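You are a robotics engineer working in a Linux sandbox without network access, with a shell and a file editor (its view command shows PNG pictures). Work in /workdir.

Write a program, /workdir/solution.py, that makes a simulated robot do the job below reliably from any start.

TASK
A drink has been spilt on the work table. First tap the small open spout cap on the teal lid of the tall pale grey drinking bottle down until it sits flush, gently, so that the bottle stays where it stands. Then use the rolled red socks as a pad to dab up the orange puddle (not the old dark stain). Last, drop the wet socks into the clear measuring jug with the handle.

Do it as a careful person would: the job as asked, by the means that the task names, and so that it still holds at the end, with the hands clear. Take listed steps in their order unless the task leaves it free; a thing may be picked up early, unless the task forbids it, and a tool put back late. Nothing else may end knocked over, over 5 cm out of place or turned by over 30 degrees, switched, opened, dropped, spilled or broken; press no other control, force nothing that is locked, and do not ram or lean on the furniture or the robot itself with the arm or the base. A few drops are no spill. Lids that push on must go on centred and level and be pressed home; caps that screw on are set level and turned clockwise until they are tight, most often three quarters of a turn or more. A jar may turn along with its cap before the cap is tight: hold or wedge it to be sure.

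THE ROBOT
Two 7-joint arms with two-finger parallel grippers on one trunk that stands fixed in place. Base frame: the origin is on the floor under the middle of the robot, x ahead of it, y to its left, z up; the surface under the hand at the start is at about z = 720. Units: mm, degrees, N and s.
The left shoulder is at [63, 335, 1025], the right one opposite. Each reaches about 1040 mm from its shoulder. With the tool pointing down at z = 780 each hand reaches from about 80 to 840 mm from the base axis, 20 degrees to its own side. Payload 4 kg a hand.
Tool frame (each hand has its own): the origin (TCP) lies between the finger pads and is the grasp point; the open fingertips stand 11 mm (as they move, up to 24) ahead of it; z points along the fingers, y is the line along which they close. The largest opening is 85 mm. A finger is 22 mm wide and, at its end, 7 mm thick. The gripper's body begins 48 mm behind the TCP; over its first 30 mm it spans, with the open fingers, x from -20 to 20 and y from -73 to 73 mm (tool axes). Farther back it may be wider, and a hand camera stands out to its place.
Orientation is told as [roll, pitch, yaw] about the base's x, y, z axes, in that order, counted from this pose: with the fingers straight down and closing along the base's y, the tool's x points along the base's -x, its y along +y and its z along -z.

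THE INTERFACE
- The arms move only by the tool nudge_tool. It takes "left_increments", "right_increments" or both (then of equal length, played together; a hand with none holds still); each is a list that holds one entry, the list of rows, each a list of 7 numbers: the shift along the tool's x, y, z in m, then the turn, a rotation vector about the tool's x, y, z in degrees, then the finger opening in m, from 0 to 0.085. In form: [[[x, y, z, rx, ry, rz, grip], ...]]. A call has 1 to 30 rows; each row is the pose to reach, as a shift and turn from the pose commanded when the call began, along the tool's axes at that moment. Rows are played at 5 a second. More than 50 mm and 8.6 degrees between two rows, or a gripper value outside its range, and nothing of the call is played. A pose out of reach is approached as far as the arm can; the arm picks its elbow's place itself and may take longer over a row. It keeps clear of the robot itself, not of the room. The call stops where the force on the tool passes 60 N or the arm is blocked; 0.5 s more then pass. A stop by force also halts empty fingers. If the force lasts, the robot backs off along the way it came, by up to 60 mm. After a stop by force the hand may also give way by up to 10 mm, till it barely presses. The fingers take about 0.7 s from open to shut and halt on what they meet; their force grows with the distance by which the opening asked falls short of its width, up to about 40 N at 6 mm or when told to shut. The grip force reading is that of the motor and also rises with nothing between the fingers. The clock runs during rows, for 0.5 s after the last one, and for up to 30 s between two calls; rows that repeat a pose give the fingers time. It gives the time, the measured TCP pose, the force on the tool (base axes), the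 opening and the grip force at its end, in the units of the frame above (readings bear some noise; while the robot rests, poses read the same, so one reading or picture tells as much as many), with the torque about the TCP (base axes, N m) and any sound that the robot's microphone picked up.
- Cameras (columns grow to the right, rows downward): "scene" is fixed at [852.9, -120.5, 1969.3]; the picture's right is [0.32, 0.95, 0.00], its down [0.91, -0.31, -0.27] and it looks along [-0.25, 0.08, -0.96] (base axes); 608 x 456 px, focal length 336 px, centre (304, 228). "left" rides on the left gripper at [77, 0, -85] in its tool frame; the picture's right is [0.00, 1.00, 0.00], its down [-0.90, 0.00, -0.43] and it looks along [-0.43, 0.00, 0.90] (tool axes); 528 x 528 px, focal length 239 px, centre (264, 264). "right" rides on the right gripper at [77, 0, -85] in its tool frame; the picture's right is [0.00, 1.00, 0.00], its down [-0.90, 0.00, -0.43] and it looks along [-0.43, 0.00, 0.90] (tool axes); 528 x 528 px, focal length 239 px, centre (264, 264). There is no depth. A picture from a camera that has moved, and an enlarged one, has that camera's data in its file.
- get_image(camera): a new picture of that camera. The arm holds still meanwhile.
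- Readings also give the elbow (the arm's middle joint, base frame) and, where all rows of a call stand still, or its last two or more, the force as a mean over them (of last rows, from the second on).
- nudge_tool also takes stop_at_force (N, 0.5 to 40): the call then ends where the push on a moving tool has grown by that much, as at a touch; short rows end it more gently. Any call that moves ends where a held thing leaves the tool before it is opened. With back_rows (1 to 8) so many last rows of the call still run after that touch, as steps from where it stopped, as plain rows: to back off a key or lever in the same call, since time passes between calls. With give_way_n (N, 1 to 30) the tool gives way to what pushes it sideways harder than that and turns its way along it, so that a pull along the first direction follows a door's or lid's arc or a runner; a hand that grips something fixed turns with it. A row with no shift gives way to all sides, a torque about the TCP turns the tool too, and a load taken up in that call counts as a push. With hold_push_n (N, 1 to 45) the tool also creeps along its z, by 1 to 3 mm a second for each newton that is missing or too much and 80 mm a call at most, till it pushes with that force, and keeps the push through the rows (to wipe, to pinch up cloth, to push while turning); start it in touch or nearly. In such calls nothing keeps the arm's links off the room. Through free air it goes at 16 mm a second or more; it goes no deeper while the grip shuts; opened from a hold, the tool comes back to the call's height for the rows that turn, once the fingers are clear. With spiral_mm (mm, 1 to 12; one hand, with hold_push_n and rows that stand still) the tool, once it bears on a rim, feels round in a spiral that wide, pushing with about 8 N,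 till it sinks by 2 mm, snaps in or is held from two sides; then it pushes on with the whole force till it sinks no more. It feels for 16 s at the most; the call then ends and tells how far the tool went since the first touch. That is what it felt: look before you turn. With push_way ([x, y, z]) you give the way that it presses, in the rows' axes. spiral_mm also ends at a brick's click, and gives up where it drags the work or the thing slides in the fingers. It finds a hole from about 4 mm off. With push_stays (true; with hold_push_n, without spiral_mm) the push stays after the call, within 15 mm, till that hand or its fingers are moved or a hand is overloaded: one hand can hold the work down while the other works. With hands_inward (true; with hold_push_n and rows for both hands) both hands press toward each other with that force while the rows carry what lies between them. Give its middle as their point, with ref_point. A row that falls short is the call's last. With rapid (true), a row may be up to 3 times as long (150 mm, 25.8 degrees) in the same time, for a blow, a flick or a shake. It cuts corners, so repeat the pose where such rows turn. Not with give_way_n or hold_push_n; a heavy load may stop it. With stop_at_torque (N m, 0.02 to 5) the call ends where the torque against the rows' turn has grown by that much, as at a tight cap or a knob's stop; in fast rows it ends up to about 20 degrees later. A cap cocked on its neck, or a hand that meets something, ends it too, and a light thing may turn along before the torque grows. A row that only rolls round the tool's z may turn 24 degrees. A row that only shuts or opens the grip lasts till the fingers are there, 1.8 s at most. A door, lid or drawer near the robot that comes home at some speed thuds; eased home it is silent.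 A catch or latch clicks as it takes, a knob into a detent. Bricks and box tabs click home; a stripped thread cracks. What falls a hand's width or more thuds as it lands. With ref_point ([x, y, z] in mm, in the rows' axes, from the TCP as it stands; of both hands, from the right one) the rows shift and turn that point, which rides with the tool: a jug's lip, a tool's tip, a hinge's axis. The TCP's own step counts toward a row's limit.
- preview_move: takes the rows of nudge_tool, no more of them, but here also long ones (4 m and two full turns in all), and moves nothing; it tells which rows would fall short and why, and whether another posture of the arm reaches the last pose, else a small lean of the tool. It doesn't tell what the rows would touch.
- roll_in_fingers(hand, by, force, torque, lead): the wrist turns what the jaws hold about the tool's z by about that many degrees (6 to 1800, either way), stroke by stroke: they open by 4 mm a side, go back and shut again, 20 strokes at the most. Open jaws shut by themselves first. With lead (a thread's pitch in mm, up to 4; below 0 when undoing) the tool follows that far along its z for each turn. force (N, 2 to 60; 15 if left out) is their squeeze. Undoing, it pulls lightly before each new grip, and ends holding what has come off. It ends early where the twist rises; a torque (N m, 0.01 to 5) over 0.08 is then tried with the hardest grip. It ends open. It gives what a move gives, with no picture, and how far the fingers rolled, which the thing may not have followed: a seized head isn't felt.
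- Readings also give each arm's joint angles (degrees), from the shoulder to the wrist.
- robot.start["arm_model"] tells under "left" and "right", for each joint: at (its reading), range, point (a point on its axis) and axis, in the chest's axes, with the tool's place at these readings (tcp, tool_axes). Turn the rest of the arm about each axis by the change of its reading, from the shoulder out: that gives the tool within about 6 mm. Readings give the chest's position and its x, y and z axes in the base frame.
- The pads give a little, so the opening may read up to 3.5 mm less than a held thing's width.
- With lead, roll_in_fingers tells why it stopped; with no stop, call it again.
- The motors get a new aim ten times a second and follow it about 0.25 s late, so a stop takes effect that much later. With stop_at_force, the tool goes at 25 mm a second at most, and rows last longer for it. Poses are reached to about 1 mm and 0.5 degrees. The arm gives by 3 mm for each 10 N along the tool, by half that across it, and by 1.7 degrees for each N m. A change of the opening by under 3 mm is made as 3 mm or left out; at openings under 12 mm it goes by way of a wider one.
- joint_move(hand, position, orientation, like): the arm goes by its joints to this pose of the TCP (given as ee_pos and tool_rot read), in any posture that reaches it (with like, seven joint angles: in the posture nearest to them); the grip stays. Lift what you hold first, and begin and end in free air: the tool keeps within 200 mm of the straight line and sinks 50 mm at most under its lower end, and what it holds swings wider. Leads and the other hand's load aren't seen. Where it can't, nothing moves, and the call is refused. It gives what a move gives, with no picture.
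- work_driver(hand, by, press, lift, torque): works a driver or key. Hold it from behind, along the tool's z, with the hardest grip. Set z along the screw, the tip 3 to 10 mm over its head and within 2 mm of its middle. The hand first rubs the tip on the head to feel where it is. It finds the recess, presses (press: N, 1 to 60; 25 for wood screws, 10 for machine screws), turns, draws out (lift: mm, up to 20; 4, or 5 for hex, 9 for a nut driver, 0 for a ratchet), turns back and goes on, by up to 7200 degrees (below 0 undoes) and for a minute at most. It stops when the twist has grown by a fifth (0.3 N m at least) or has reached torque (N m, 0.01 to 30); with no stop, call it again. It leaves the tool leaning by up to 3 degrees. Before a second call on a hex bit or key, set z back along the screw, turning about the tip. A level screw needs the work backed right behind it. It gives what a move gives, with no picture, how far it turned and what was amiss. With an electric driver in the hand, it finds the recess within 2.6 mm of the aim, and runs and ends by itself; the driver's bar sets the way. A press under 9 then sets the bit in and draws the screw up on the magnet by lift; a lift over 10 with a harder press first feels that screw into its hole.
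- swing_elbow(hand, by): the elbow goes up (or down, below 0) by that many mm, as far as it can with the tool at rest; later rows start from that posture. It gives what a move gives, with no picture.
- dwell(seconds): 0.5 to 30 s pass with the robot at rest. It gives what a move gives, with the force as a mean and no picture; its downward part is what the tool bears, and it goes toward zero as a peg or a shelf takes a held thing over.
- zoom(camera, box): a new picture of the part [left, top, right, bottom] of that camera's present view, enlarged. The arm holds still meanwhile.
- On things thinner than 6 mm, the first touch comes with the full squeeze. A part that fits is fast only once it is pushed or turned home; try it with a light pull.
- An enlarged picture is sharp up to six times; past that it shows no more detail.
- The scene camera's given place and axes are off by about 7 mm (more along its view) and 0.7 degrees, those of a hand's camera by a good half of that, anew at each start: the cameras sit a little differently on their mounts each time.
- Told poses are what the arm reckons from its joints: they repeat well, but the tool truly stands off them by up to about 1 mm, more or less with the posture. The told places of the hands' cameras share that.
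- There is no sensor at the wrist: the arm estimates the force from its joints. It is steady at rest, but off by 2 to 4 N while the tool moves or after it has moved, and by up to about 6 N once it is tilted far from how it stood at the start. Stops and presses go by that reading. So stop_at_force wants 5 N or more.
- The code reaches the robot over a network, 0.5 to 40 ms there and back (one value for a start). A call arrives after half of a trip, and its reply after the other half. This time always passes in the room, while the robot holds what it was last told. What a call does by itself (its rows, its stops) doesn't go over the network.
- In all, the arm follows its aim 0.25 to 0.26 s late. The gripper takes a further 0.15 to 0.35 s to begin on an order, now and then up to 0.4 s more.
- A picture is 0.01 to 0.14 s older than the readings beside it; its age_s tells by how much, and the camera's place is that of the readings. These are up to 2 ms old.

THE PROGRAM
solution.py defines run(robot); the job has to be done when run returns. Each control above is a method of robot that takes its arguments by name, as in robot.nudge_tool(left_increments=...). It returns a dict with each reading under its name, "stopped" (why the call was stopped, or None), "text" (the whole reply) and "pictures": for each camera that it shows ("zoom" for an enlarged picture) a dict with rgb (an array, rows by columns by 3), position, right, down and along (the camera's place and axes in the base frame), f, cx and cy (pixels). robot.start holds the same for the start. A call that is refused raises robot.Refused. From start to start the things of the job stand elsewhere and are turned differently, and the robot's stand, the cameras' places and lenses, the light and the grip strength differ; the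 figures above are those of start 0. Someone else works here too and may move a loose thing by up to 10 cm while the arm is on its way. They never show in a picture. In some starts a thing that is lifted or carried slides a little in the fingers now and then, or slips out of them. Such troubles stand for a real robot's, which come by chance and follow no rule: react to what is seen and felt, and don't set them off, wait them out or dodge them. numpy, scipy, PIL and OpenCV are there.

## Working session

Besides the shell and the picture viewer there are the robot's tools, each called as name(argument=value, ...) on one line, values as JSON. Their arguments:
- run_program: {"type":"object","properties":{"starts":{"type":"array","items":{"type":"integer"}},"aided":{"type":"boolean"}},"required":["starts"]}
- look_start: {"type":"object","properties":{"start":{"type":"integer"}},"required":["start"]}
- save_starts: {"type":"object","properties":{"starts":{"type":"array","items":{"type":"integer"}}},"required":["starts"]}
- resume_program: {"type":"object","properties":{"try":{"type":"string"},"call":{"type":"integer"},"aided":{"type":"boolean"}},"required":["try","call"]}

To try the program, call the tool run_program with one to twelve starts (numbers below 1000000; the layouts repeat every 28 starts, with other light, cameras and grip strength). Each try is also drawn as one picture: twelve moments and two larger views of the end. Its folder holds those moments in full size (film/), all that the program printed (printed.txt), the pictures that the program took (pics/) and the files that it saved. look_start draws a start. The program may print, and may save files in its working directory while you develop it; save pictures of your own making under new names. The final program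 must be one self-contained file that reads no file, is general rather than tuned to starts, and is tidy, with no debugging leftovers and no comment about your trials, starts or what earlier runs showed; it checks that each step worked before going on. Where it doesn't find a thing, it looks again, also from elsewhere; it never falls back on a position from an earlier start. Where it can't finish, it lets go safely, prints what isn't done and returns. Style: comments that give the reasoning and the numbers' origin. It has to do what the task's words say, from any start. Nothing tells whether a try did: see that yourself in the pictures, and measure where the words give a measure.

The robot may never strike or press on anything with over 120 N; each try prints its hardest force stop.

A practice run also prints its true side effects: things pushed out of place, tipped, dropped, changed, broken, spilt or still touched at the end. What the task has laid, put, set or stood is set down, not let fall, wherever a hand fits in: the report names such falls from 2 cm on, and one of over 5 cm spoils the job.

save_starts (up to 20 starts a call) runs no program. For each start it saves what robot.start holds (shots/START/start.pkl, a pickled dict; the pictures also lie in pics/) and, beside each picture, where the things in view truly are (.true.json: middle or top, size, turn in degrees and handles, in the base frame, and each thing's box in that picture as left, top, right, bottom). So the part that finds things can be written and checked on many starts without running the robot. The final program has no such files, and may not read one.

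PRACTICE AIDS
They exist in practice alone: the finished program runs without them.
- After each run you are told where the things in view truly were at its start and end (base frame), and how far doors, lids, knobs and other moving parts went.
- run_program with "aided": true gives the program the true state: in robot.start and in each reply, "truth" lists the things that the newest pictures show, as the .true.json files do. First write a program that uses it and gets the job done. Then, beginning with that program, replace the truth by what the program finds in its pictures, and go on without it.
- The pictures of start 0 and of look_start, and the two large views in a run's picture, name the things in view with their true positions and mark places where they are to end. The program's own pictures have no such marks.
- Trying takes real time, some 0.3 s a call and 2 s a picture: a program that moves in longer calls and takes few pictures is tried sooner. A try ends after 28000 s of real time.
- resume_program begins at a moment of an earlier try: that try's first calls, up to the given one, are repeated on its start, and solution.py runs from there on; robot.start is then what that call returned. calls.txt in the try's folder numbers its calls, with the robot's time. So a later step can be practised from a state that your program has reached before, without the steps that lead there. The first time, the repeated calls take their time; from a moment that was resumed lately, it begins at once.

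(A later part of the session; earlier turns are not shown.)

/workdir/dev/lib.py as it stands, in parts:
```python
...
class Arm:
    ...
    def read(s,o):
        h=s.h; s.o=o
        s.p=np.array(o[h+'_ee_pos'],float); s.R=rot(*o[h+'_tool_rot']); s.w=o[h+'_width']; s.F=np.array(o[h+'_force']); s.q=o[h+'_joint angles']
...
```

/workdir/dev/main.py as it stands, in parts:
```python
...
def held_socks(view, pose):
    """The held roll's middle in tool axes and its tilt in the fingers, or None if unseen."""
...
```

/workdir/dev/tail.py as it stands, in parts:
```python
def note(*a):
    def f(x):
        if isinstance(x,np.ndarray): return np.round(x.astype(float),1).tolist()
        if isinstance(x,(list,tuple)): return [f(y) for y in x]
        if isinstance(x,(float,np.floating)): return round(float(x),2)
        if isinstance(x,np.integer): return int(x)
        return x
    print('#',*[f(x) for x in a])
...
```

```bash
cd /workdir && sed -n 330,900p dev/main.py; cat dev/tail.py; cat dev/mk.sh
```

```text
    if not found:
        return None
    outline = max(found, key=lambda o: cv2.pointPolygonTest(o.astype(np.float32), tuple(between), True))
    points = thinned(view, outline)

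    def parts(p):
        # The fingers squash the roll, so its width is fitted as well.
        roll = (ROLL * [1, p[4], 1]) @ turn(pitch=p[3]).T + p[:3]
        return [roll @ axes.T + pose[:3]]

    p = fit(lambda p: outline_gaps(view, parts(p), points),
            [[0, 0, 8, tilt, 0.6] for tilt in (0, -40, 40, 90)], [20, 4, 10, 40, 0.3])
    match = overlap(view, parts(p), outline)
    note("held", p, match)
    return (p[:3], p[3]) if match > 0.7 else None


# ---------------------------------------------------------------- finding the puddle

def find_puddle(views):
    """The puddle's place and radius, or None.

    It is a compact, deeply orange patch on bare table (wooden things are
    paler), and being flat it shows at the same place from every side.
    """
    sightings = []
    for view in views:
        saturation = view.hsv()[1]
        found = []
        for patch in patches(view, orange(view, 0.48), TABLE):
            # The hull takes in a lamp's white reflection.
            hull = cv2.convexHull(patch.outline.astype(np.int32))
            area = cv2.contourArea(view.on_level(hull[:, 0], TABLE).astype(np.float32))
            if not (1200 < area < 20000 and patch.length < 1.8 * patch.width and patch.area > 0.45 * area
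                    and distance(patch.xy, SHOULDER["left"]) < 750):
                continue
            around = np.c_[patch.xy + (patch.length / 2 + 15) * unit(np.arange(0, 360, 10)), np.full(36, TABLE)]
            around = view.pixels(around)
            around = np.round(around[view.inside(around)]).astype(int)
            bare = np.sum(saturation[around[:, 1], around[:, 0]] < 0.42) / 36
            if bare > 0.6:
                found.append(patch)
        sightings.append(found)
    note("puddles", [[(p.xy, p.area, p.length, p.width) for p in found] for found in sightings])
    best, most = None, 1
    for patch in sum(sightings, []):
        agreeing = sum(any(distance(other.xy, patch.xy) < 30 and abs(other.length - patch.length) < 20
                           for other in found) for found in sightings)
        if agreeing > most:
            best, most = patch, agreeing
    return None if best is None else (best.xy, best.length / 2)


def wet_points(view, xy, radius):
    """Points of the table, within the radius, on which a close view shows the drink."""
    mask = cv2.morphologyEx(orange(view, 0.40).astype(np.uint8), cv2.MORPH_OPEN, disc(5))
    points = view.on_level(np.argwhere(mask)[:, ::-1], TABLE)
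    return points[np.linalg.norm(points - xy, axis=1) < radius]


# ---------------------------------------------------------------- finding the jug

def edge_field(view, corner, shape, cell, z, shift=0.0):
    """Edge directions in the picture as redrawn on a level grid at the height z.

    A cell holds the doubled angle of its gradient as a complex number. Its size
    nears 1 at any clean edge, so the jug's faint lines count as much as bold ones.
    """
    grid = np.stack(np.meshgrid(*map(np.arange, shape), indexing="ij"), -1) * cell + corner
    pixels = view.pixels(np.dstack([grid, np.full(shape, z)]), [0, 0, shift]).astype(np.float32)
    inside = view.inside(pixels)
    if not inside.any():
        return np.zeros(shape, complex)
    level = cv2.remap(np.log(view.rgb.astype(np.float32) + 12), pixels[..., 0], pixels[..., 1],
                      cv2.INTER_LINEAR, borderMode=cv2.BORDER_REPLICATE)
    # Brightness, and blue against yellow: clear plastic greys the table behind it.
    channels = np.dstack([level.mean(2), 2 * level[..., 2] - level[..., 0] - level[..., 1]])
    gx, gy = np.gradient(cv2.GaussianBlur(channels, (0, 0), 0.7), axis=(0, 1))
    real, imaginary, energy = (cv2.GaussianBlur(term.sum(2), (0, 0), 1)
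                               for term in (gx * gx - gy * gy, 2 * gx * gy, gx * gx + gy * gy))
    return (real + 1j * imaginary) * inside / (energy + np.median(energy[inside]) + 1e-9)


def ring_votes(field, cell, radius):
    """For each cell, how much of a circle round it runs along edges (1 at most)."""
    reach = int(radius / cell) + 4
    x, y = np.mgrid[-reach:reach + 1, -reach:reach + 1] * cell
    weight = np.exp(-0.5 * ((np.hypot(x, y) - radius) / 1.2) ** 2)
    kernel = weight / weight.sum() * np.exp(2j * np.arctan2(y, x))
    return sum(cv2.filter2D(part(field).astype(np.float32), -1, part(kernel).astype(np.float32),
                            borderType=cv2.BORDER_CONSTANT) for part in (np.real, np.imag))


def jug_votes(view, corner, shape, cell, shift=0.0):
    """For each cell, how well the rim and the floor of a jug standing there are seen."""
    rim = ring_votes(edge_field(view, corner, shape, cell, TABLE + JUG_RIM, shift), cell, JUG_RADIUS)
    floor = ring_votes(edge_field(view, corner, shape, cell, TABLE + JUG_FLOOR, shift), cell, JUG_FLOOR_RADIUS)
    return 0.6 * rim + 0.4 * cv2.dilate(floor, disc(6 / cell))


def jug_places(views, count=3):
    """The likeliest places of the jug within the left arm's reach."""
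    corner, shape, cell = np.array([100.0, -300.0]), (400, 650), 2.0
    # Each view's votes are widened by what its camera may be off.
    votes = sum(cv2.dilate(jug_votes(view, corner, shape, cell), disc(22 / cell)) for view in views)
    votes = cv2.GaussianBlur(votes, (0, 0), 2)
    places = []
    for _ in range(count):
        row, column = np.unravel_index(votes.argmax(), shape)
        places.append(corner + cell * np.array([row, column]))
        note("jug place", places[-1], votes.max())
        cv2.circle(votes, (int(column), int(row)), int(JUG_RADIUS / cell), -1, -1)
    return places


def line_votes(field, corner, cell, line):
    """How much of a polyline runs along edges."""
    shares = np.linspace(0, 1, 8)[:, None, None]
    steps = np.diff(line, axis=0)
    cells = np.round((line[:-1] + shares * steps - corner) / cell).astype(int)
    cells = np.clip(cells, 0, np.array(field.shape) - 1)
    along = np.exp(2j * np.arctan2(steps[:, 1], steps[:, 0]))
    return -np.mean(np.real(field[cells[..., 0], cells[..., 1]] / along))


def fit_jug(view, near):
    """The jug within 150 mm of a place, from a close view, and how clearly it is seen."""
    cell, shape = 1.25, (420, 420)
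    corner = near - cell * np.array(shape) / 2
    # The camera may sit some 10 mm off along its view, which scales the rings.
    best = (-1.0, None, 0.0)
    for shift in (-12, -6, 0, 6, 12):
        votes = jug_votes(view, corner, shape, cell, shift)
        peak = np.array(np.unravel_index(votes.argmax(), shape))
        if votes.max() > best[0]:
            best = (float(votes.max()), corner + cell * peak, shift)
    clearness, xy, shift = best

    # The handle is a 20 mm strip; the pouring lip stands out 11 mm opposite it.
    rim = edge_field(view, corner, shape, cell, TABLE + JUG_RIM, shift)
    strip = edge_field(view, corner, shape, cell, TABLE + JUG_HANDLE, shift)

    def handle_votes(way):
        lip = xy + np.array([[61, 66, 70, 66, 61]]).T * unit(way + 180 + np.array([-22, -12, 0, 12, 22]))
        sides = [xy + np.outer([64, 80, 96], unit(way)) + side * unit(way + 90) for side in (-10, 10)]
        return line_votes(rim, corner, cell, lip) + np.mean([line_votes(strip, corner, cell, s) for s in sides])

    ways = np.arange(0, 360, 2)
    votes = [handle_votes(way) for way in ways]
    note("jug", xy, clearness, shift, ways[np.argmax(votes)], max(votes))
    return Jug(xy, float(ways[np.argmax(votes)])), clearness


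def jug_clearance(pose, jug):
    """The least distance between the jug and the hand, as it sinks to this pose."""
    points = HAND @ tool_axes(pose).T + pose[:3]
    points = points[points[:, 2] < TABLE + JUG_RIM + 15, :2] - jug.xy
    if not len(points):
        return np.inf
    # Circles along the handle's line stand for the lip, the body and the handle.
    circles = ((-50, 21), (0, JUG_RADIUS + 1), (72, 13), (JUG_HANDLE_OUT - 11, 13))
    return min(np.linalg.norm(points - out * unit(jug.handle), axis=1).min() - radius
               for out, radius in circles)


# ---------------------------------------------------------------- the arms

class Arm:
    """One arm, moved to poses in the base frame."""

    def __init__(self, robot, side):
        self.robot, self.side = robot, side
        self.aim = np.zeros(6)  # the commanded pose, from which the rows count
        self._read(robot.start)
        self.aim = self.pose.copy()
        self.opening = min(self.width, OPEN)
        self.holding = False

    def _read(self, reply):
        self.pose = np.r_[reply[self.side + "_ee_pos"], reply[self.side + "_tool_rot"]].astype(float)
        # Angles are kept unwrapped, so that the wrist turns back the way it came.
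        self.pose[3:] = self.aim[3:] + wrap(self.pose[3:] - self.aim[3:])
        self.width = reply[self.side + "_width"]

    def _play(self, poses, **options):
        for first in range(0, len(poses), 30):
            batch = poses[first:first + 30]
            axes = tool_axes(self.aim)
            rows = [np.r_[axes.T @ (pose[:3] - self.aim[:3]) / 1000,
                          Rotation.from_matrix(axes.T @ tool_axes(pose)).as_rotvec(degrees=True),
                          self.opening / 1000].tolist() for pose in batch]
            reply = self.robot.nudge_tool(**{self.side + "_increments": [rows]}, **options)
            self.aim = batch[-1].copy()
            self._read(reply)
            if reply["stopped"] or "hold_push_n" in options:
                self.aim = self.pose.copy()
            if self.holding and self.width < 15:
                self.holding = False
                raise Slipped
            if reply["stopped"]:
                break
        return reply

    def move(self, *goals, step=40.0, **options):
        """Goes through the goals in straight lines, by at most step mm and 7 degrees a row."""
        poses, last = [], self.aim
        for goal in np.array(goals, float):
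            change = goal - last
            count = int(max(np.linalg.norm(change[:3]) / step, np.abs(change[3:]).sum() / 7)) + 1
            poses += [last + change * (i + 1) / count for i in range(count)]
            last = goal
        return self._play(poses, **options)

    def go(self, *goals, step=40.0, within=4.0):
        """Moves through free air and makes sure that the hand arrives."""
        for _ in range(3):
            self.move(*goals, step=step)
            miss = np.abs(self.pose - goals[-1])
            if np.linalg.norm(miss[:3]) < within and miss[3:].max() < within / 2:
                return True
            self.aim, goals = self.pose.copy(), goals[-1:]
        return False

    def at_height(self, z):
        return np.r_[self.aim[:2], z, self.aim[3:]]

    def grip(self, opening):
        self.opening = opening
        self._play([self.aim] * 4)

    def push(self, force, seconds):
        """Bears with this force on what the hand touches below it."""
        down = tool_axes(self.aim).T @ [0.0, 0.0, -1.0]
        self._play([self.aim] * int(5 * seconds), hold_push_n=force, push_way=down.tolist())

    def reaches(self, pose):
        wrist = pose[:3] - WRIST_BACK * tool_axes(pose)[:, 2]
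        return WRIST_REACH[0] < np.linalg.norm(wrist - SHOULDER[self.side]) < WRIST_REACH[1]

    def look(self):
        return photograph(self.robot, self.side)

    def zoom(self, view, point, radius):
        """An enlarged picture of what lies round a point of the present view."""
        half = np.clip(radius / view.scale(point), 30, view.size.min() / 2 - 1)
        middle = np.clip(view.pixels(point), half, view.size - half)
        box = [int(edge) for edge in np.r_[middle - half, middle + half]]
        return View(self.robot.zoom(camera=self.side, box=box)["pictures"]["zoom"])


def photograph(robot, camera):
    return View(robot.get_image(camera=camera)["pictures"][camera])


# ---------------------------------------------------------------- step 1: the cap

class CapShutter:
    """Swings the cap shut with the right hand's shut fingertips."""

    # The fingers point 30 degrees under level, the camera on top: the bottle may
    # stand too far off for a hand that points down, and the cap's face stays in
    # front of the fingertips all the way from upright to flat.
    PITCH = 60.0
    HIGH = TABLE + 420.0  # the open cap reaches 330 mm over the table
    FLUSH = 4.0           # degrees; the cap's catch holds it 7 degrees ajar until it clicks

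    def __init__(self, robot, arm):
        self.robot, self.arm = robot, arm

    def run(self):
        self.arm.opening = 0.0
        bottle = self.search()
        presses = 0
        for _ in range(8):
            # Each press is firmer than the last; the catch takes about 5 N.
            pressed, clicked = self.shut(bottle, force=8.0 + 3.0 * presses)
            presses += pressed
            bottle = self.inspect(bottle.xy, bottle if pressed else None) or self.search()
            if pressed and bottle.angle < self.FLUSH * (2 if clicked else 1):
                return
        raise Failed("the cap does not sit flush")

    def pose(self, position, way):
        return np.r_[position, 0.0, self.PITCH, way - 180.0]

    def park(self):
        """Draws back in front of the shoulder, clear of the left arm and of the view."""
        self.arm.go(self.arm.at_height(max(self.arm.aim[2], self.HIGH)),
                    self.pose([600.0, SHOULDER["right"][1], self.HIGH + 20], 0.0))

    def search(self):
        for way in (None, 0.0, -25.0, 25.0):
            if way is None:
                view = photograph(self.robot, "scene")
            else:
                self.park()
                self.arm.go(self.pose(self.arm.aim[:3] + [0, 0, 100], way))
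                view = self.arm.look()
            for place in lid_places(view)[:3]:
                bottle = self.inspect(place) or self.inspect(place)
                if bottle:
                    return bottle
        raise Failed("the bottle was not found")

    def close_view(self, near):
        """An enlarged view of the lid and its rough place, or None; it may have been moved."""
        view = self.arm.look()
        places = [place for place in lid_places(view) if distance(place, near) < 200]
        if not places:
            return None
        return self.arm.zoom(view, np.r_[places[0], LID_LEVEL], 95), places[0]

    def inspect(self, near, known=None):
        """Measures the bottle from two sides, 30 degrees apart."""
        way = bearing(near - SHOULDER["right"][:2])
        views = []
        for aside, height in ((140.0, -10.0), (0.0, 0.0)):
            xy = near - 230 * unit(way) + aside * unit(way + 90)
            self.arm.go(self.pose(np.r_[xy, self.HIGH + height - 40], way))
            seen = self.close_view(near)
            if seen is None:
                return None
            views.append(seen[0])
        return fit_bottle(views, seen[1], known)

    def touching(self, bottle, angle, gap=0.0):
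        """The pose that puts the fingertips' edge on the cap's face at this angle."""
        reach = bearing(bottle.xy - SHOULDER["right"][:2])
        pose = self.pose(np.zeros(3), reach + np.clip(wrap(bottle.heading - reach), -30, 30))
        axes = tool_axes(pose)
        along, _, out = turn(pitch=-angle, yaw=bottle.heading).T
        hinge = turn(yaw=bottle.heading) @ HINGE + np.r_[bottle.xy, TABLE]
        # Far from the hinge the push is small and cannot tip the bottle. The
        # touch ends over the bottle's middle, where the table takes the press.
        lever = np.interp(angle, [10, 80], [47, 40])
        edge = TIP_HALF * abs(out @ axes[:, 0]) + 7 * abs(out @ axes[:, 1])
        pose[:3] = hinge + lever * along + (CAP_TOP + edge + gap) * out - TIP_AHEAD * axes[:, 2]
        return pose

    def shut(self, bottle, force):
        """Follows the cap down its arc and presses it home. Returns (pressed, clicked)."""
        first = max(bottle.angle + 5, 14)
        ready = self.touching(bottle, first, gap=30)
        arc = [self.touching(bottle, angle) for angle in np.arange(12, first + 5, 5)[::-1]]
        if abs(wrap(bottle.heading - (ready[5] + 180))) > 100 or not all(map(self.arm.reaches, arc)):
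            raise Failed("the cap's outer face is out of reach")
        back = ready.copy()
        back[:3] += np.r_[-50 * unit(ready[5] + 180), 30]
        self.arm.go(back)
        seen = self.close_view(bottle.xy)
        again = seen and fit_bottle([seen[0]], seen[1], bottle)
        if not again or distance(again.xy, bottle.xy) > 10:
            return False, False
        if not self.arm.go(ready, step=20):
            raise Failed("the hand does not get to the cap")
        replies = [self.arm.move(*arc, step=5, stop_at_force=7)]
        if not replies[0]["stopped"]:
            # The last bit goes straight down, so that it drags the bottle nowhere.
            # Aiming under the shut cap's face lets the arm's give build up the force.
            shut = self.touching(bottle, 0.0)[2]
            replies.append(self.arm.move(self.arm.at_height(shut - force), step=2, stop_at_force=force))
            self.arm.move(self.arm.at_height(shut + 40), step=15)
        else:
            self.arm.go(back, step=15)
        return True, any("click" in reply["text"] for reply in replies)


# ---------------------------------------------------------------- steps 2 and 3: the socks

class SpillCleaner:
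    """Dabs up the puddle with the socks and drops them in the jug, with the left hand."""

    # The hand works at a yaw near 180 degrees, the middle of its last joint's range.
    SURVEYS = ([520, 320, 1150, 0, 0, 180], [450, 150, 1150, 0, 0, 120], [450, 500, 1150, 0, 0, 240])
    ABOVE_JUG = TABLE + JUG_RIM + 85.0  # held socks clear the rim by 45 mm
    CARRY = TABLE + 100.0               # they clear low things, and a slip is a short fall
    LOWEST = TABLE + TIP_AHEAD + 3.0    # the fingertips stay off the table
    PAD = (64.0, 20.0)                  # the middle of the roll's underside, along and across
    GAP = 15.0                          # room kept from the jug

    def __init__(self, robot, arm):
        self.robot, self.arm = robot, arm
        self.jug = self.puddle = self.socks = None
        self.dry = False

    def stand_by(self, number=0):
        self.travel(np.array(self.SURVEYS[number], float))

    def travel(self, goal):
        """Goes to a pose over the top of the jug."""
        high = self.ABOVE_JUG
        step = 25 if self.arm.holding else 40
        way = [self.arm.at_height(high)] if self.arm.aim[2] < high - 5 else []
        if goal[2] < high - 5:
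            way.append(np.r_[goal[:2], high, goal[3:]])
        return self.arm.go(*way, goal, step=step)

    def carry(self, goal):
        """Goes to a low pose, straight if that keeps clear of the jug."""
        start = self.arm.at_height(max(self.arm.aim[2], goal[2]))
        if min(jug_clearance(pose, self.jug) for pose in np.linspace(start, goal, 20)) < self.GAP:
            return self.travel(goal)
        return self.arm.go(start, goal, step=25)

    def viewing(self, xy, z, yaw, ahead):
        """The pose that puts a place so far ahead of the point under the camera."""
        return np.r_[xy + (CAMERA_OUT - ahead) * unit(yaw), z, 0.0, 0.0, yaw]

    # -- searching

    def survey(self):
        """Finds the puddle and the jug, from more viewpoints if need be."""
        views = [View(self.robot.start["pictures"]["left"])]
        for number in range(len(self.SURVEYS)):
            self.stand_by(number)
            fresh = [self.arm.look(), photograph(self.robot, "scene")]
            views += fresh
            self.puddle = self.puddle or find_puddle(views)
            if self.jug is None:
                self.jug = self.search_jug(fresh)
            if self.puddle and self.jug:
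                return
        raise Failed("the %s was not found" % ("jug" if self.puddle else "puddle"))

    def search_jug(self, views):
        for place in jug_places(views):
            jug = self.inspect_jug(place)
            if jug:
                return jug
        return None

    def inspect_jug(self, near):
        """Measures the jug from above, following it if it is not where it was seen."""
        for yaw in (180.0, 180.0, 220.0):
            self.travel(self.viewing(near, TABLE + 290, yaw, ahead=20))
            jug, clearness = fit_jug(self.arm.look(), near)
            if clearness < 0.35:
                return None
            if distance(jug.xy, near) < 30:
                return jug
            near = jug.xy
        return None

    def search_socks(self):
        socks = find_socks(self.arm.look())
        for number in range(len(self.SURVEYS)):
            if socks is None:
                self.stand_by(number)
                socks = find_socks(self.arm.look()) or find_socks(photograph(self.robot, "scene"))
        if socks is None:
            raise Failed("the socks were not found")
        return socks

    def in_jug(self, socks):
        return distance(socks.centre, self.jug.xy) < JUG_RADIUS - 20

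    # -- picking up

    def best_pose(self, position, angles):
        """Of some orientations, the one in reach that leans and turns least and clears the jug."""
        def merit(pose):
            # The last joint is in the middle of its range when the camera is farthest out.
            twist = abs(pose[5] - 180 - bearing(pose[:2] - SHOULDER["left"][:2]))
            if twist > 155 or not self.arm.reaches(pose):
                return -np.inf
            room = min(jug_clearance(pose, self.jug), 2 * self.GAP)
            return room - 0.5 * abs(pose[3]) - 0.3 * abs(pose[4]) - 0.02 * twist

        pose = max((np.r_[position, angle] for angle in angles), key=merit)
        note("pose", pose, merit(pose), jug_clearance(pose, self.jug))
        if merit(pose) == -np.inf or jug_clearance(pose, self.jug) < 0:
            raise Failed("there is no room for the hand")
        return pose

    def grasp_pose(self, socks):
        """Across the roll, just over its middle, so that it stands out under the fingertips."""
        yaws = range(30, 331, 30) if socks.upright else socks.yaw + np.array([-180, 0, 180])
        over = 15.0 if socks.upright else 8.0
        return self.best_pose(socks.centre + [0, 0, over],
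                              [(roll, pitch, yaw) for yaw in yaws
                               for roll in (0, -8, 8, -15, 15) for pitch in (0, -12, 12, -25, 25)])

    def pick_up(self):
        socks = self.socks or self.search_socks()
        self.socks = None
        for _ in range(8):
            if self.in_jug(socks):
                raise Failed("the socks lie in the jug too early")
            grasp = self.grasp_pose(socks)
            self.arm.opening = OPEN
            self.travel(np.r_[grasp[:2], self.ABOVE_JUG - 30, grasp[3:]])
            seen = find_socks(self.arm.look(), socks.centre)
            if seen is None or not self.same(seen, socks, 25):
                socks = seen or self.search_socks()
                continue
            # A last look from just over the roll, where nothing has been touched yet.
            socks, grasp = seen, self.grasp_pose(seen)
            self.carry(grasp + [0, 0, 60, 0, 0, 0])
            seen = find_socks(self.arm.look(), socks.centre)
            if seen is not None and not self.same(seen, socks, 10):
                socks = seen
                continue
            self.arm.move(grasp, step=5, stop_at_force=7)
            if self.arm.pose[2] < grasp[2] + 8:
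                self.arm.grip(0.0)
                # The full grip squeezes the roll to about 40 mm.
                if 28 < self.arm.width < 65:
                    self.arm.holding, self.picked = True, socks
                    self.arm.go(self.arm.at_height(self.CARRY), step=15)
                    return
                self.arm.grip(OPEN)
            self.arm.go(self.arm.at_height(self.ABOVE_JUG))
            socks = self.search_socks()
        raise Failed("the socks could not be picked up")

    @staticmethod
    def same(one, other, within):
        turned = abs(wrap(2 * (one.yaw - other.yaw))) / 2
        return (distance(one.centre, other.centre) < within and one.upright == other.upright
                and (one.upright or turned < within))

    # -- dabbing

    def look_at_puddle(self, ahead, z):
        """The points that are still wet, seen past the end of the held roll."""
        xy, radius = self.puddle
        pose = self.viewing(xy, z, self.arm.aim[5], ahead)
        self.carry(pose)
        view = self.arm.look()
        self.held = held_socks(view, self.arm.pose)
        wet = wet_points(self.arm.zoom(view, np.r_[xy, TABLE], radius + 40), xy, radius + 30)
        note("wet", len(wet), wet.min(0) if len(wet) else None, wet.max(0) if len(wet) else None)
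        return wet

    def spots(self, wet, yaw):
        """Places for the pad's middle, in strips, that together cover the wet points."""
        axes = unit(np.array([yaw, yaw + 90.0]))
        groups = [wet @ axes.T]
        for axis in (1, 0):
            pieces = []
            for group in groups:
                offsets = group[:, axis] - group[:, axis].min()
                count = int(offsets.max() / self.PAD[axis]) + 1
                index = (offsets * count / (offsets.max() + 1e-6)).astype(int)
                pieces += [group[index == i] for i in np.unique(index)]
            groups = pieces
        return [(group.min(0) + group.max(0)) / 2 @ axes for group in groups]

    def press(self, pose):
        """One dab: straight down, a light press while the pad soaks, straight up."""
        self.arm.go(pose + [0, 0, 22, 0, 0, 0], step=20)
        self.arm.move(self.arm.at_height(self.LOWEST), step=4, stop_at_force=6)
        self.arm.push(5.0, seconds=1.4)
        touch = self.arm.pose[2]
        self.arm.move(self.arm.at_height(touch + 22), step=15)
        return touch

    def dab(self):
        lean = self.arm.aim[3:5]
        level = self.best_pose(np.r_[self.puddle[0], self.picked.centre[2] + 8],
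                               [(*lean, self.arm.aim[5] + change) for change in range(-180, 181, 15)])
        self.carry(np.r_[level[:2], self.CARRY, level[3:]])
        for _ in range(8):
            # A lamp's reflection can hide a drop from one viewpoint, but not from two.
            wet = self.look_at_puddle(-12, self.CARRY)
            if not len(wet):
                wet = self.look_at_puddle(-30, self.CARRY + 50)
            if not len(wet):
                self.dry = True
                return
            for spot in self.spots(wet, level[5]):


def note(*a):
    def f(x):
        if isinstance(x,np.ndarray): return np.round(x.astype(float),1).tolist()
        if isinstance(x,(list,tuple)): return [f(y) for y in x]
        if isinstance(x,(float,np.floating)): return round(float(x),2)
        if isinstance(x,np.integer): return int(x)
        return x
    print('#',*[f(x) for x in a])
class Spy:
    def __init__(s,r): s.r=r; s.start=r.start; s.Refused=r.Refused; s.n=0; s.last={}
    def __getattr__(s,name):
        def call(**k):
            o=getattr(s.r,name)(**k); s.n+=1
            if name=='nudge_tool':
                h='left' if 'left_increments' in k else 'right'
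                ex=[l for l in o['text'].split('\n') if not l.startswith(('clock','left_','right_','chest','left joints','right joints'))]
                print(s.n,h[0],o['clock'],len(k[h+'_increments'][0]),o[h+'_ee_pos'],o[h+'_tool_rot'],'F',o[h+'_force'],'w',o[h+'_width'],'q',[int(q) for q in o[h+'_joint angles']],{a:b for a,b in k.items() if 'incr' not in a and a!='push_way'} or '',' | '.join(e[:110] for e in ex))
            else: print(s.n,name,k.get('camera'))
            if name!='zoom':
              for t in o.get('truth') or []:
                if t['name'] in('rolled socks','measuring jug','water bottle','spout cap'):
                    v=[t['centre'],t.get('yaw'),t.get('tilt'),t.get('now')]
                    if t['name']=='measuring jug': v[0]=np.round(np.array(v[0][:2])-11.5*unit(t['yaw']),0).tolist()
                    if name=='get_image' and s.last.get(t['name'])!=v: print('   T',t['name'],*[x for x in v if x is not None]); s.last[t['name']]=v
            return o
        return call
_run=run
def run(robot): _run(Spy(robot))
cd /workdir; cat dev/main.py dev/tail.py > solution.py; cp solution.py dev/sol.py
```

```bash
cd /workdir && sed -n 898,980p dev/main.py; ls runs | tail -5; cut -c1-230 runs/011_start12/printed.txt
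```

```text
                self.dry = True
                return
            for spot in self.spots(wet, level[5]):
                level[2] = self.press(np.r_[spot, level[2:]])
        raise Failed("some of the puddle is left")

    # -- dropping

    def drop(self):
        for _ in range(5):
            over = np.r_[self.jug.xy, self.ABOVE_JUG, 0.0, 0.0, self.arm.aim[5]]
            self.travel(self.viewing(self.jug.xy, self.ABOVE_JUG + 20, over[5], ahead=10))
            view = self.arm.look()
            jug, clearness = fit_jug(view, self.jug.xy)
            if clearness < 0.3:
                self.jug = None
                self.survey()
                continue
            moved, self.jug = distance(jug.xy, self.jug.xy) > 25, jug
            if moved:
                continue
            held = held_socks(view, self.arm.pose)
            over[:2] = jug.xy - (held[0][0] * tool_axes(over)[:2, 0] if held else 0.0)
            self.arm.go(over, step=25)
            jug, clearness = fit_jug(self.arm.look(), jug.xy)
            if distance(jug.xy, self.jug.xy) > 12:
                continue
            # The roll goes half in. Deeper, the fingers' links would wedge in the jug as they open.
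            release = TABLE + JUG_RIM
            self.arm.move(self.arm.at_height(release), step=5, stop_at_force=6)
            if self.arm.pose[2] > release + 6:
                self.arm.go(over, step=15)
                continue
            self.arm.holding = False
            self.arm.grip(2 * ROLL_RADIUS + 12)
            self.arm.go(over, step=15)
            return
        raise Failed("the socks do not go into the jug")

    def run(self):
        self.survey()
        for _ in range(8):
            try:
                self.pick_up()
                if not self.dry:
                    self.dab()
                self.drop()
            except Slipped:
                self.arm.go(self.arm.at_height(max(self.arm.aim[2], self.ABOVE_JUG)))
            self.socks = self.search_socks()
            if self.dry and self.in_jug(self.socks):
                return
        raise Failed("the socks are not in the jug")

    def let_go(self):
        """Sets held socks down where they lay."""
        if self.arm.holding:
            try:
                self.travel(np.r_[self.picked.centre[:2], self.CARRY, 0.0, 0.0, self.arm.aim[5]])
                self.arm.move(self.arm.at_height(self.LOWEST), step=5, stop_at_force=6)
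            except Slipped:
                pass
            self.arm.holding = False
            self.arm.grip(OPEN)


def run(robot):
    shutter = CapShutter(robot, Arm(robot, "right"))
    cleaner = SpillCleaner(robot, Arm(robot, "left"))
    steps = ["shutting the cap", "dabbing up the puddle", "dropping the socks in the jug"]
    try:
        cleaner.stand_by()
        shutter.run()
        del steps[0]
        shutter.park()
        cleaner.run()
        print("Done: the cap is shut, the puddle is dabbed up and the socks are in the jug.")
    except (Failed, robot.Refused) as reason:
        print("Not done: %s (%s)." % (", ".join(steps[cleaner.dry:]), reason))
        cleaner.let_go()
        shutter.park()
    cleaner.stand_by()
007_start0
008_start0
011_start0
011_start12
011_start18
1 l 5.8 26 [519.9, 320.1, 1150.0] [0.0, -0.2, -179.9] F [-0.5, -0.6, 1.5] w 85.3 q [18, 21, 29, 62, -10, 98, 7]  
2 get_image scene
   T spout cap [872.0, -190.0, 1012.0] 80.0
   T rolled socks [279.0, 187.0, 750.0] -18.0 0
   T measuring jug [337.0, 321.0] 170.0 0
3 r 12.3 30 [624.9, -100.3, 1101.6] [-0.2, 52.9, -150.7] F [-1.9, -1.0, 0.7] w 0.0 q [29, 12, 15, 106, -56, 16, 61]  
4 r 13.8 4 [660.9, -96.2, 1090.4] [-0.2, 60.1, -170.9] F [-1.0, -2.4, 0.7] w 0.0 q [58, 20, 38, 108, -61, -4, 44]  
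5 get_image right
   T water bottle [910.0, -190.0, 826.0] 90.0 0
6 zoom right
7 r 15.4 4 [683.0, -235.1, 1100.8] [0.0, 60.1, -170.7] F [-1.2, -1.6, 0.6] w 0.0 q [-2, 14, -12, 110, -24, -5, 27]  
8 get_image right
9 zoom right
# bottle [908.8, -185.3, 2.7, 79.0, -0.0, 1.1, 2.8] 0.92 0.75
10 r 17.1 3 [752.8, -192.5, 1067.8] [0.0, 59.9, -177.1] F [-1.6, -1.3, 0.9] w 0.0 q [30, 26, 20, 99, -42, -4, 30]  
11 get_image right
12 zoom right
# bottle [909.5, -184.6, 1.8, 78.3, 0.0, 0.7, 2.0] 0.94 0.8
13 r 18.5 3 [803.3, -190.4, 1037.6] [0.1, 59.9, -177.0] F [-2.7, -2.2, -1.4] w 0.0 q [24, 34, 15, 91, -40, -5, 28]  
14 r 24.2 26 [896.6, -185.0, 1033.4] [0.0, 59.9, -177.0] F [-1.0, -2.8, 0.1] w 0.0 q [25, 46, 25, 70, -42, 8, 24] {'stop_at_force': 7} 
15 r 26.6 8 [896.3, -185.6, 1026.0] [0.0, 60.6, -177.1] F [-1.1, -0.3, 1.9] w 0.0 q [24, 46, 22, 71, -42, 5, 25] {'stop_at_force': 8.0} heard: click | stopped in row 8 (right hand): the force on the tool changed by as much as was 
16 r 27.8 3 [895.9, -184.9, 1065.5] [0.3, 60.1, -176.8] F [-1.2, -0.8, -0.3] w 0.0 q [27, 45, 30, 68, -41, 12, 21]  
17 r 29.7 7 [657.9, -86.4, 1091.4] [0.0, 59.6, -170.0] F [-1.1, -0.9, 1.2] w 0.0 q [65, 21, 46, 107, -38, -1, 19]  
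18 get_image right
   T spout cap [910.0, -190.0, 991.0] -0.0
19 zoom right
20 r 31.4 4 [682.9, -223.7, 1101.7] [0.1, 59.4, -169.9] F [-2.1, -0.8, 0.0] w 0.0 q [6, 14, -3, 109, -4, -3, 5]  
21 get_image right
22 zoom right
# bottle [909.1, -185.6, 2.8, 3.2, 0.0, 0.6, 0.0] 0.93 0.78
23 r 33.7 6 [600.5, -333.5, 1162.0] [-0.1, 59.6, 179.8] F [-0.9, -0.5, 1.5] w 0.0 q [8, -2, 8, 116, -1, 6, 2]  
24 l 34.4 1 [519.7, 320.1, 1150.2] [0.0, -0.1, 180.0] F [0.1, 0.7, 1.8] w 85.3 q [18, 21, 29, 62, -10, 98, 7]  
25 get_image left
26 get_image scene
# puddles [[[[496.3, 106.0], 3061.17, 79.06, 56.15]], [[[506.0, 109.9], 3891.62, 76.67, 65.9]], [[[507.3, 92.9], 3485.41, 76.49, 59.35]]]
# jug place [348.0, 314.0] 1.18
# jug place [602.0, 316.0] 0.54
# jug place [838.0, 132.0] 0.49
27 l 36.9 7 [290.1, 314.2, 1010.5] [0.0, 0.0, -180.0] F [-0.6, 1.1, 1.1] w 85.3 q [28, -9, 21, 121, 3, 67, -9]  
28 get_image left
# jug [344.2, 324.0] 0.81 -6 170 1.05
29 get_image left
# socks [[0.88, [[282.3, 184.4, 748.1], 166.47, False]]]
# pose [282.3, 184.4, 756.1, -15.0, 0.0, 166.5] 17.33 25.25
30 l 39.6 6 [281.3, 184.4, 920.4] [-15.2, -0.5, 166.3] F [-1.1, 0.6, 0.8] w 85.3 q [45, 10, -2, 123, 15, 55, -43]  
31 get_image left
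# socks [[0.95, [[281.5, 183.5, 749.7], 162.32, False]]]
# pose [281.5, 183.5, 757.7, -15.0, 0.0, 162.3] 19.76 27.6
32 l 41.5 6 [280.0, 183.5, 818.5] [-14.8, -0.1, 162.4] F [-0.8, 0.1, 1.0] w 85.3 q [50, 24, 2, 132, 22, 32, -50]  
33 get_image left
   T rolled socks [267.0, 125.0, 751.0] -21.0 13
# socks [[0.84, [[269.9, 122.3, 744.5], 163.47, False]]]
# pose [269.9, 122.3, 752.5, 0.0, 0.0, 163.5] 29.41 81.54
34 l 43.8 8 [269.3, 122.8, 921.1] [-0.2, 0.0, 163.5] F [1.3, -0.1, 0.3] w 85.3 q [43, 8, -1, 123, 0, 48, -28]  
35 get_image left
   T rolled socks [268.0, 119.0, 751.0] -23.0 19
# socks [[0.96, [[269.9, 116.0, 750.1], 156.73, False]]]
# pose [269.9, 116.0, 758.1, 0.0, 0.0, 156.7] 29.53 87.46
36 l 45.7 6 [269.0, 116.2, 818.4] [0.3, -0.1, 156.7] F [-0.3, 1.0, 1.2] w 85.3 q [42, 23, -3, 131, 2, 25, -24]  
37 get_image left
# socks [[0.94, [[270.9, 115.7, 750.5], 157.78, False]]]
38 l 48.9 13 [268.8, 116.7, 758.8] [0.3, -0.1, 156.7] F [-0.2, 0.2, 0.6] w 85.3 q [43, 33, -1, 134, 2, 12, -24] {'stop_at_force': 7} 
39 l 51.3 4 [269.2, 116.6, 762.0] [0.1, -0.1, 156.8] F [-0.9, 1.5, 9.5] w 38.8 q [44, 33, -1, 134, 2, 13, -24]  
40 l 52.9 5 [268.9, 116.3, 820.3] [0.2, -0.1, 156.8] F [1.7, 0.8, -0.1] w 38.4 q [43, 22, -2, 131, 2, 25, -24]  
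# pose [496.3, 106.0, 758.1, 0.0, 0.0, 156.7] 29.91 144.29
41 l 55.6 11 [495.3, 107.0, 819.6] [0.2, -0.3, 156.8] F [0.6, 0.5, 0.6] w 38.4 q [24, 39, -3, 95, 2, 45, -5]  
42 l 57.2 5 [413.8, 141.3, 820.3] [0.1, 0.0, 156.7] F [0.2, -0.5, -1.5] w 38.4 q [25, 31, -3, 113, 2, 35, -7]  
43 get_image left
   T rolled socks [412.0, 142.0, 808.0] -23.0 20
# held [0.9, -2.1, 8.0, 12.3, 0.5] 0.87
44 zoom left
# wet 54802 [468.4, 68.8] [539.4, 150.7]
45 l 60.1 6 [509.6, 141.2, 779.9] [-0.1, -0.2, 156.8] F [-1.0, 0.8, -0.8] w 37.9 q [20, 43, -3, 97, 3, 39, -2]  
46 l 62.0 9 [509.4, 141.6, 764.4] [-0.1, -0.1, 156.8] F [0.5, 2.5, -0.2] w 37.9 q [20, 45, -2, 97, 3, 37, -2] {'stop_at_force': 6} stopped in row 7 (left hand): the force on the tool changed by as much as was asked; the commanded 
47 l 63.9 7 [509.8, 141.2, 764.2] [-0.2, 0.0, 156.9] F [0.8, 3.1, 3.3] w 37.9 q [21, 45, -2, 97, 3, 37, -2] {'hold_push_n': 5.0} 
48 l 64.9 2 [509.1, 141.6, 784.0] [-0.1, -0.2, 156.8] F [0.6, 0.3, -1.7] w 37.9 q [20, 42, -3, 97, 3, 40, -2]  
49 l 65.8 2 [525.4, 112.8, 783.3] [0.1, 0.1, 156.4] F [-1.0, -0.1, -1.5] w 37.9 q [22, 45, -3, 91, 3, 43, -3]  
50 l 67.7 10 [525.4, 113.3, 764.5] [0.2, 0.1, 156.4] F [0.0, 0.2, 0.5] w 37.9 q [22, 47, -3, 92, 3, 40, -3] {'stop_at_force': 6} stopped in row 7 (left hand): the force on the tool changed by as much as was asked; the commanded po
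51 l 69.6 7 [525.7, 113.2, 764.4] [0.2, 0.1, 156.4] F [-0.5, 0.4, 4.2] w 37.9 q [22, 47, -3, 92, 3, 40, -3] {'hold_push_n': 5.0} 
52 l 70.6 2 [525.9, 113.0, 784.2] [0.2, 0.2, 156.4] F [-0.6, -1.1, -1.7] w 37.9 q [22, 45, -3, 91, 3, 43, -3]  
53 l 71.6 2 [492.2, 128.0, 784.3] [0.0, -0.1, 156.9] F [-0.3, -0.4, -1.0] w 37.9 q [23, 41, -3, 99, 3, 39, -4]  
54 l 73.5 10 [492.2, 127.2, 764.5] [-0.2, -0.2, 156.9] F [-0.1, -0.4, 1.2] w 37.9 q [23, 44, -2, 99, 3, 36, -4] {'stop_at_force': 6} stopped in row 7 (left hand): the force on the tool changed by as much as was asked; the commande
55 l 75.4 7 [492.7, 126.9, 764.3] [-0.1, 0.0, 156.9] F [-0.6, -0.2, 4.5] w 37.9 q [23, 44, -2, 99, 3, 36, -4] {'hold_push_n': 5.0} 
56 l 76.4 2 [492.5, 127.7, 784.3] [-0.1, -0.2, 156.9] F [-0.5, -0.5, -0.1] w 37.9 q [23, 42, -2, 99, 3, 39, -4]  
57 l 77.5 3 [518.6, 95.4, 784.2] [0.0, -0.2, 156.8] F [-1.8, 1.4, -0.7] w 37.9 q [25, 45, -2, 91, 2, 43, -6]  
58 l 79.5 10 [519.3, 95.0, 764.3] [0.1, 0.0, 156.8] F [-1.4, 0.4, 0.4] w 37.9 q [25, 47, -2, 91, 2, 41, -6] {'stop_at_force': 6} stopped in row 7 (left hand): the force on the tool changed by as much as was asked; the commanded po
59 l 81.5 7 [519.4, 95.1, 764.2] [0.1, 0.0, 156.9] F [-1.0, 0.9, 4.3] w 37.9 q [25, 47, -2, 91, 2, 41, -6] {'hold_push_n': 5.0} 
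60 l 82.4 2 [518.6, 95.5, 784.4] [0.2, -0.1, 156.8] F [-0.7, -0.1, -1.0] w 37.9 q [25, 45, -2, 91, 2, 43, -6]  
61 l 83.3 2 [485.1, 109.8, 784.8] [0.2, 0.0, 156.8] F [0.2, 0.3, 0.4] w 37.9 q [25, 41, -3, 99, 2, 39, -6]  
62 l 85.3 10 [485.2, 110.3, 764.3] [0.1, 0.0, 156.9] F [-0.1, 1.2, 1.1] w 37.9 q [25, 44, -2, 99, 3, 36, -6] {'stop_at_force': 6} stopped in row 7 (left hand): the force on the tool changed by as much as was asked; the commanded p
63 l 87.2 7 [485.5, 110.3, 764.2] [0.3, 0.0, 156.8] F [0.5, -0.3, 3.6] w 37.9 q [25, 44, -2, 99, 3, 36, -6] {'hold_push_n': 5.0} 
64 l 88.1 2 [484.6, 109.7, 784.5] [0.1, -0.3, 156.4] F [-1.5, 1.2, -0.3] w 37.9 q [25, 42, -3, 98, 3, 39, -6]  
65 l 89.3 3 [510.6, 76.7, 784.7] [-0.2, -0.1, 156.3] F [-0.8, 0.7, -2.0] w 37.9 q [27, 45, -2, 90, 3, 44, -8]  
66 l 91.2 10 [510.6, 77.2, 764.3] [-0.2, 0.0, 156.3] F [-0.3, -0.1, 1.1] w 37.9 q [27, 47, -2, 91, 3, 41, -8] {'stop_at_force': 6} stopped in row 7 (left hand): the force on the tool changed by as much as was asked; the commanded 
67 l 93.1 7 [510.8, 77.1, 764.2] [-0.2, 0.0, 156.3] F [-0.6, 0.1, 3.6] w 37.9 q [27, 47, -2, 91, 3, 41, -8] {'hold_push_n': 5.0} 
68 l 94.1 2 [510.2, 76.8, 784.1] [-0.2, 0.0, 156.3] F [-0.4, -0.5, -0.4] w 37.9 q [27, 45, -2, 90, 3, 43, -8]  
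69 l 95.0 2 [482.1, 92.5, 785.3] [-0.2, 0.0, 156.8] F [0.0, 0.9, -0.2] w 37.9 q [27, 42, -2, 97, 3, 39, -8]  
70 l 97.1 10 [482.0, 92.8, 764.4] [-0.2, 0.0, 156.8] F [0.3, 1.8, 2.2] w 37.9 q [27, 44, -2, 98, 3, 37, -8] {'stop_at_force': 6} stopped in row 8 (left hand): the force on the tool changed by as much as was asked; the commanded po
71 l 99.0 7 [482.3, 92.6, 764.3] [-0.2, 0.0, 156.8] F [-0.2, 2.1, 5.8] w 37.9 q [27, 44, -2, 98, 3, 37, -8] {'hold_push_n': 5.0} 
72 l 99.9 2 [482.0, 92.8, 784.4] [-0.2, 0.1, 156.8] F [0.8, 1.6, -0.6] w 37.9 q [27, 42, -2, 97, 3, 39, -8]  
73 l 101.7 6 [413.9, 141.3, 818.5] [0.2, -0.1, 156.9] F [-0.4, -1.1, 0.7] w 37.9 q [25, 31, -3, 113, 2, 35, -7]  
74 get_image left
   T rolled socks [414.0, 141.0, 805.0] -23.0 16
# held [2.3, -1.3, 13.2, 8.5, 0.6] 0.94
75 zoom left
# wet 518 [465.3, 98.8] [472.9, 108.2]
76 l 103.2 4 [468.5, 104.1, 784.0] [0.2, -0.3, 156.8] F [-0.2, -0.1, -1.0] w 37.9 q [26, 41, -3, 101, 2, 38, -8]  
77 l 105.1 10 [468.4, 104.1, 764.5] [0.2, -0.2, 156.8] F [0.1, 0.6, 0.2] w 37.9 q [26, 43, -2, 101, 3, 35, -8] {'stop_at_force': 6} stopped in row 7 (left hand): the force on the tool changed by as much as was asked; the commanded
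78 l 107.1 7 [468.9, 103.7, 764.3] [0.2, 0.0, 156.8] F [-0.4, 1.0, 4.0] w 37.9 q [26, 43, -2, 101, 3, 34, -8] {'hold_push_n': 5.0} 
79 l 108.0 2 [469.3, 103.6, 784.1] [0.2, -0.2, 156.8] F [-0.3, 1.1, -1.5] w 37.9 q [26, 41, -3, 101, 2, 38, -8]  
80 l 109.5 5 [414.2, 141.5, 818.2] [0.0, -0.2, 156.9] F [0.6, -0.1, -0.1] w 37.9 q [25, 31, -3, 112, 3, 35, -7]  
81 get_image left
# held [2.8, -1.0, 13.4, 8.6, 0.6] 0.94
82 zoom left
# wet 0 None None
83 l 111.0 4 [397.6, 148.2, 868.1] [-0.1, -0.2, 156.8] F [0.4, 0.1, -0.2] w 37.9 q [25, 24, -4, 113, 2, 42, -7]  
84 get_image left
   T rolled socks [397.0, 148.0, 854.0] -23.0 16
# held [2.1, -1.2, 13.9, 6.6, 0.6] 0.93
85 zoom left
# wet 0 None None
86 l 114.5 14 [282.3, 350.4, 969.0] [-0.1, -0.3, 156.9] F [-0.6, 0.1, 0.2] w 37.9 q [4, -6, 8, 127, 1, 58, 26]  
87 get_image left
   T rolled socks [282.0, 350.0, 955.0] -23.0 16
# jug [344.2, 322.8] 0.73 0 170 1.08
# held [3.0, -1.0, 10.3, 11.1, 0.5] 0.92
88 l 116.7 3 [341.8, 323.3, 947.9] [-0.2, -0.3, 156.8] F [0.2, 0.3, -0.3] w 37.9 q [7, 4, 6, 122, 0, 53, 22]  
89 get_image left
   T rolled socks [342.0, 323.0, 934.0] -23.0 16
# jug [344.2, 321.5] 0.5 0 174 1.34
90 l 121.3 18 [341.1, 324.0, 862.9] [-0.1, -0.4, 156.8] F [-0.2, 0.8, 1.4] w 37.9 q [5, 14, 5, 131, -1, 34, 24] {'stop_at_force': 6} 
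91 l 123.1 4 [341.1, 324.1, 862.9] [-0.1, -0.4, 156.8] F [-0.2, 0.9, 1.8] w 64.4 q [5, 14, 5, 131, -1, 34, 24]  
92 l 124.8 6 [341.6, 323.2, 948.0] [-0.2, -0.3, 156.8] F [0.2, 1.4, 0.3] w 64.4 q [6, 3, 5, 122, 0, 53, 22]  
93 get_image left
   T rolled socks [340.0, 321.0, 757.0] -24.0 50
   T measuring jug [337.0, 322.0] 170.0 0
# socks [[0.97, [[341.3, 320.0, 750.7], 156.53, False]]]
Done: the cap is shut, the puddle is dabbed up and the socks are in the jug.
94 l 126.8 7 [520.4, 319.2, 1148.1] [-0.3, -0.1, -179.9] F [-0.7, 1.0, -0.2] w 64.4 q [6, 20, 9, 62, -3, 97, 1]  
```

View /workdir/runs/011_start12/film.png

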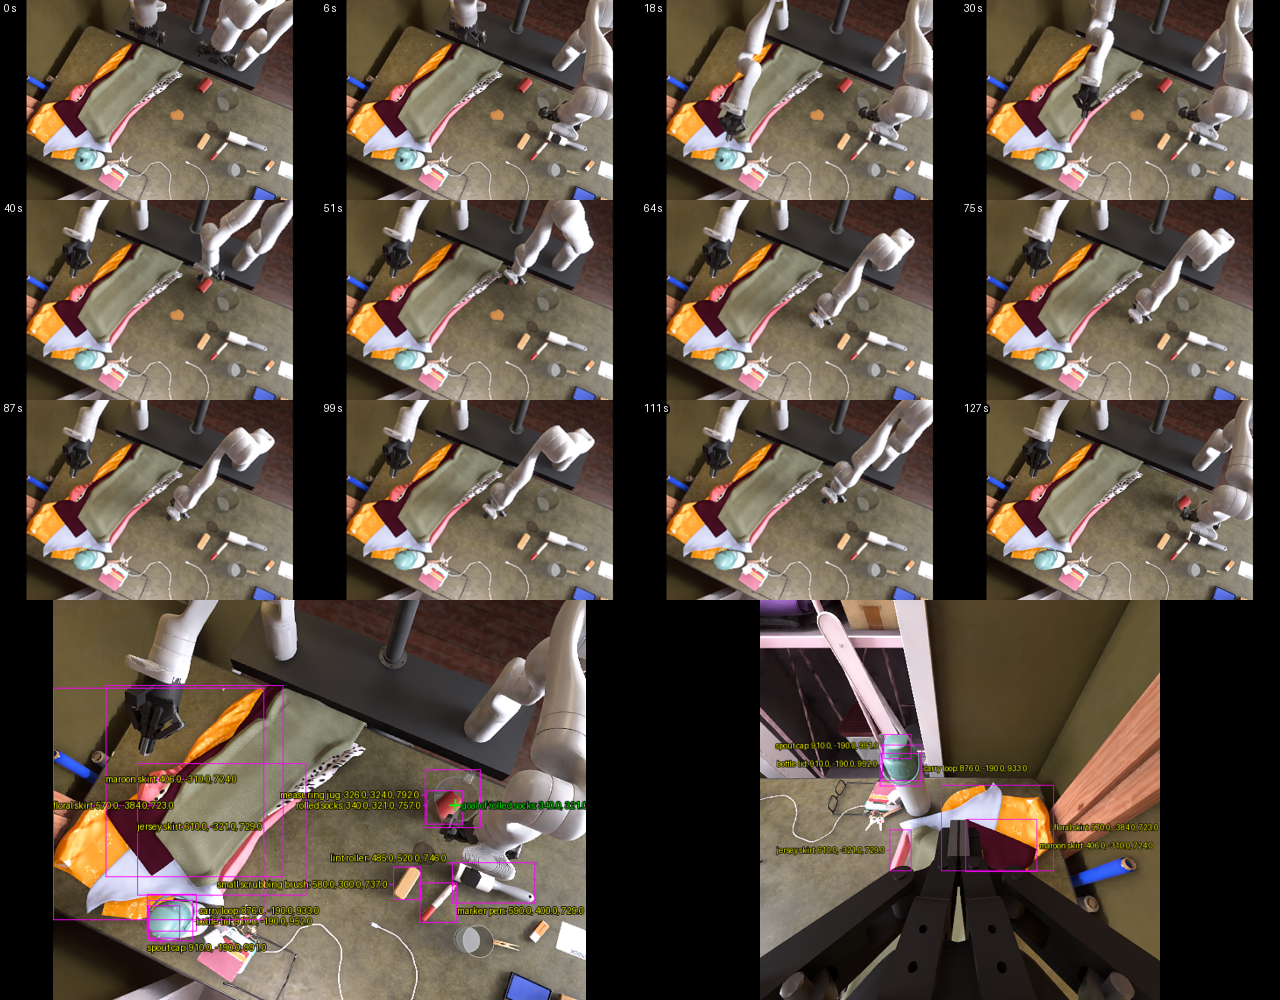

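```bash
cd /workdir && python3 - <<'E'
s=open('dev/tail.py').read()
s=s.replace("def note(*a):","_log=open('log.txt','w',buffering=1)\ndef log(*a): print(*a,file=_log)\ndef note(*a):",1)
s=s.replace("print('#'","log('#'").replace("print(s.n,","log(s.n,").replace("print('   T'","log('   T'")
open('dev/tail.py','w').write(s)
m=open('dev/main.py').read()
m=m.replace("self.jug = self.puddle = self.socks = None","self.jug = self.puddle = self.socks = self.picked = None")
m=m.replace("        self.held = held_socks(view, self.arm.pose)\n","")
open('dev/main.py','w').write(m)
E
sh dev/mk.sh; tail -32 solution.py | cut -c1-150
```

```text
_log=open('log.txt','w',buffering=1)
def log(*a): print(*a,file=_log)
def note(*a):
    def f(x):
        if isinstance(x,np.ndarray): return np.round(x.astype(float),1).tolist()
        if isinstance(x,(list,tuple)): return [f(y) for y in x]
        if isinstance(x,(float,np.floating)): return round(float(x),2)
        if isinstance(x,np.integer): return int(x)
        return x
    log('#',*[f(x) for x in a])
class Spy:
    def __init__(s,r): s.r=r; s.start=r.start; s.Refused=r.Refused; s.n=0; s.last={}
    def __getattr__(s,name):
        def call(**k):
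            o=getattr(s.r,name)(**k); s.n+=1
            if name=='nudge_tool':
                h='left' if 'left_increments' in k else 'right'
                ex=[l for l in o['text'].split('\n') if not l.startswith(('clock','left_','right_','chest','left joints','right joints'))]
                log(s.n,h[0],o['clock'],len(k[h+'_increments'][0]),o[h+'_ee_pos'],o[h+'_tool_rot'],'F',o[h+'_force'],'w',o[h+'_width'],'q',[int(q) for
            else: log(s.n,name,k.get('camera'))
            if name!='zoom':
              for t in o.get('truth') or []:
                if t['name'] in('rolled socks','measuring jug','water bottle','spout cap'):
                    v=[t['centre'],t.get('yaw'),t.get('tilt'),t.get('now')]
                    if t['name']=='measuring jug': v[0]=np.round(np.array(v[0][:2])-11.5*unit(t['yaw']),0).tolist()
                    if name=='get_image' and s.last.get(t['name'])!=v: log('   T',t['name'],*[x for x in v if x is not None]); s.last[t['name']]=v
            return o
        return call
_run=run
def run(robot): _run(Spy(robot))
```

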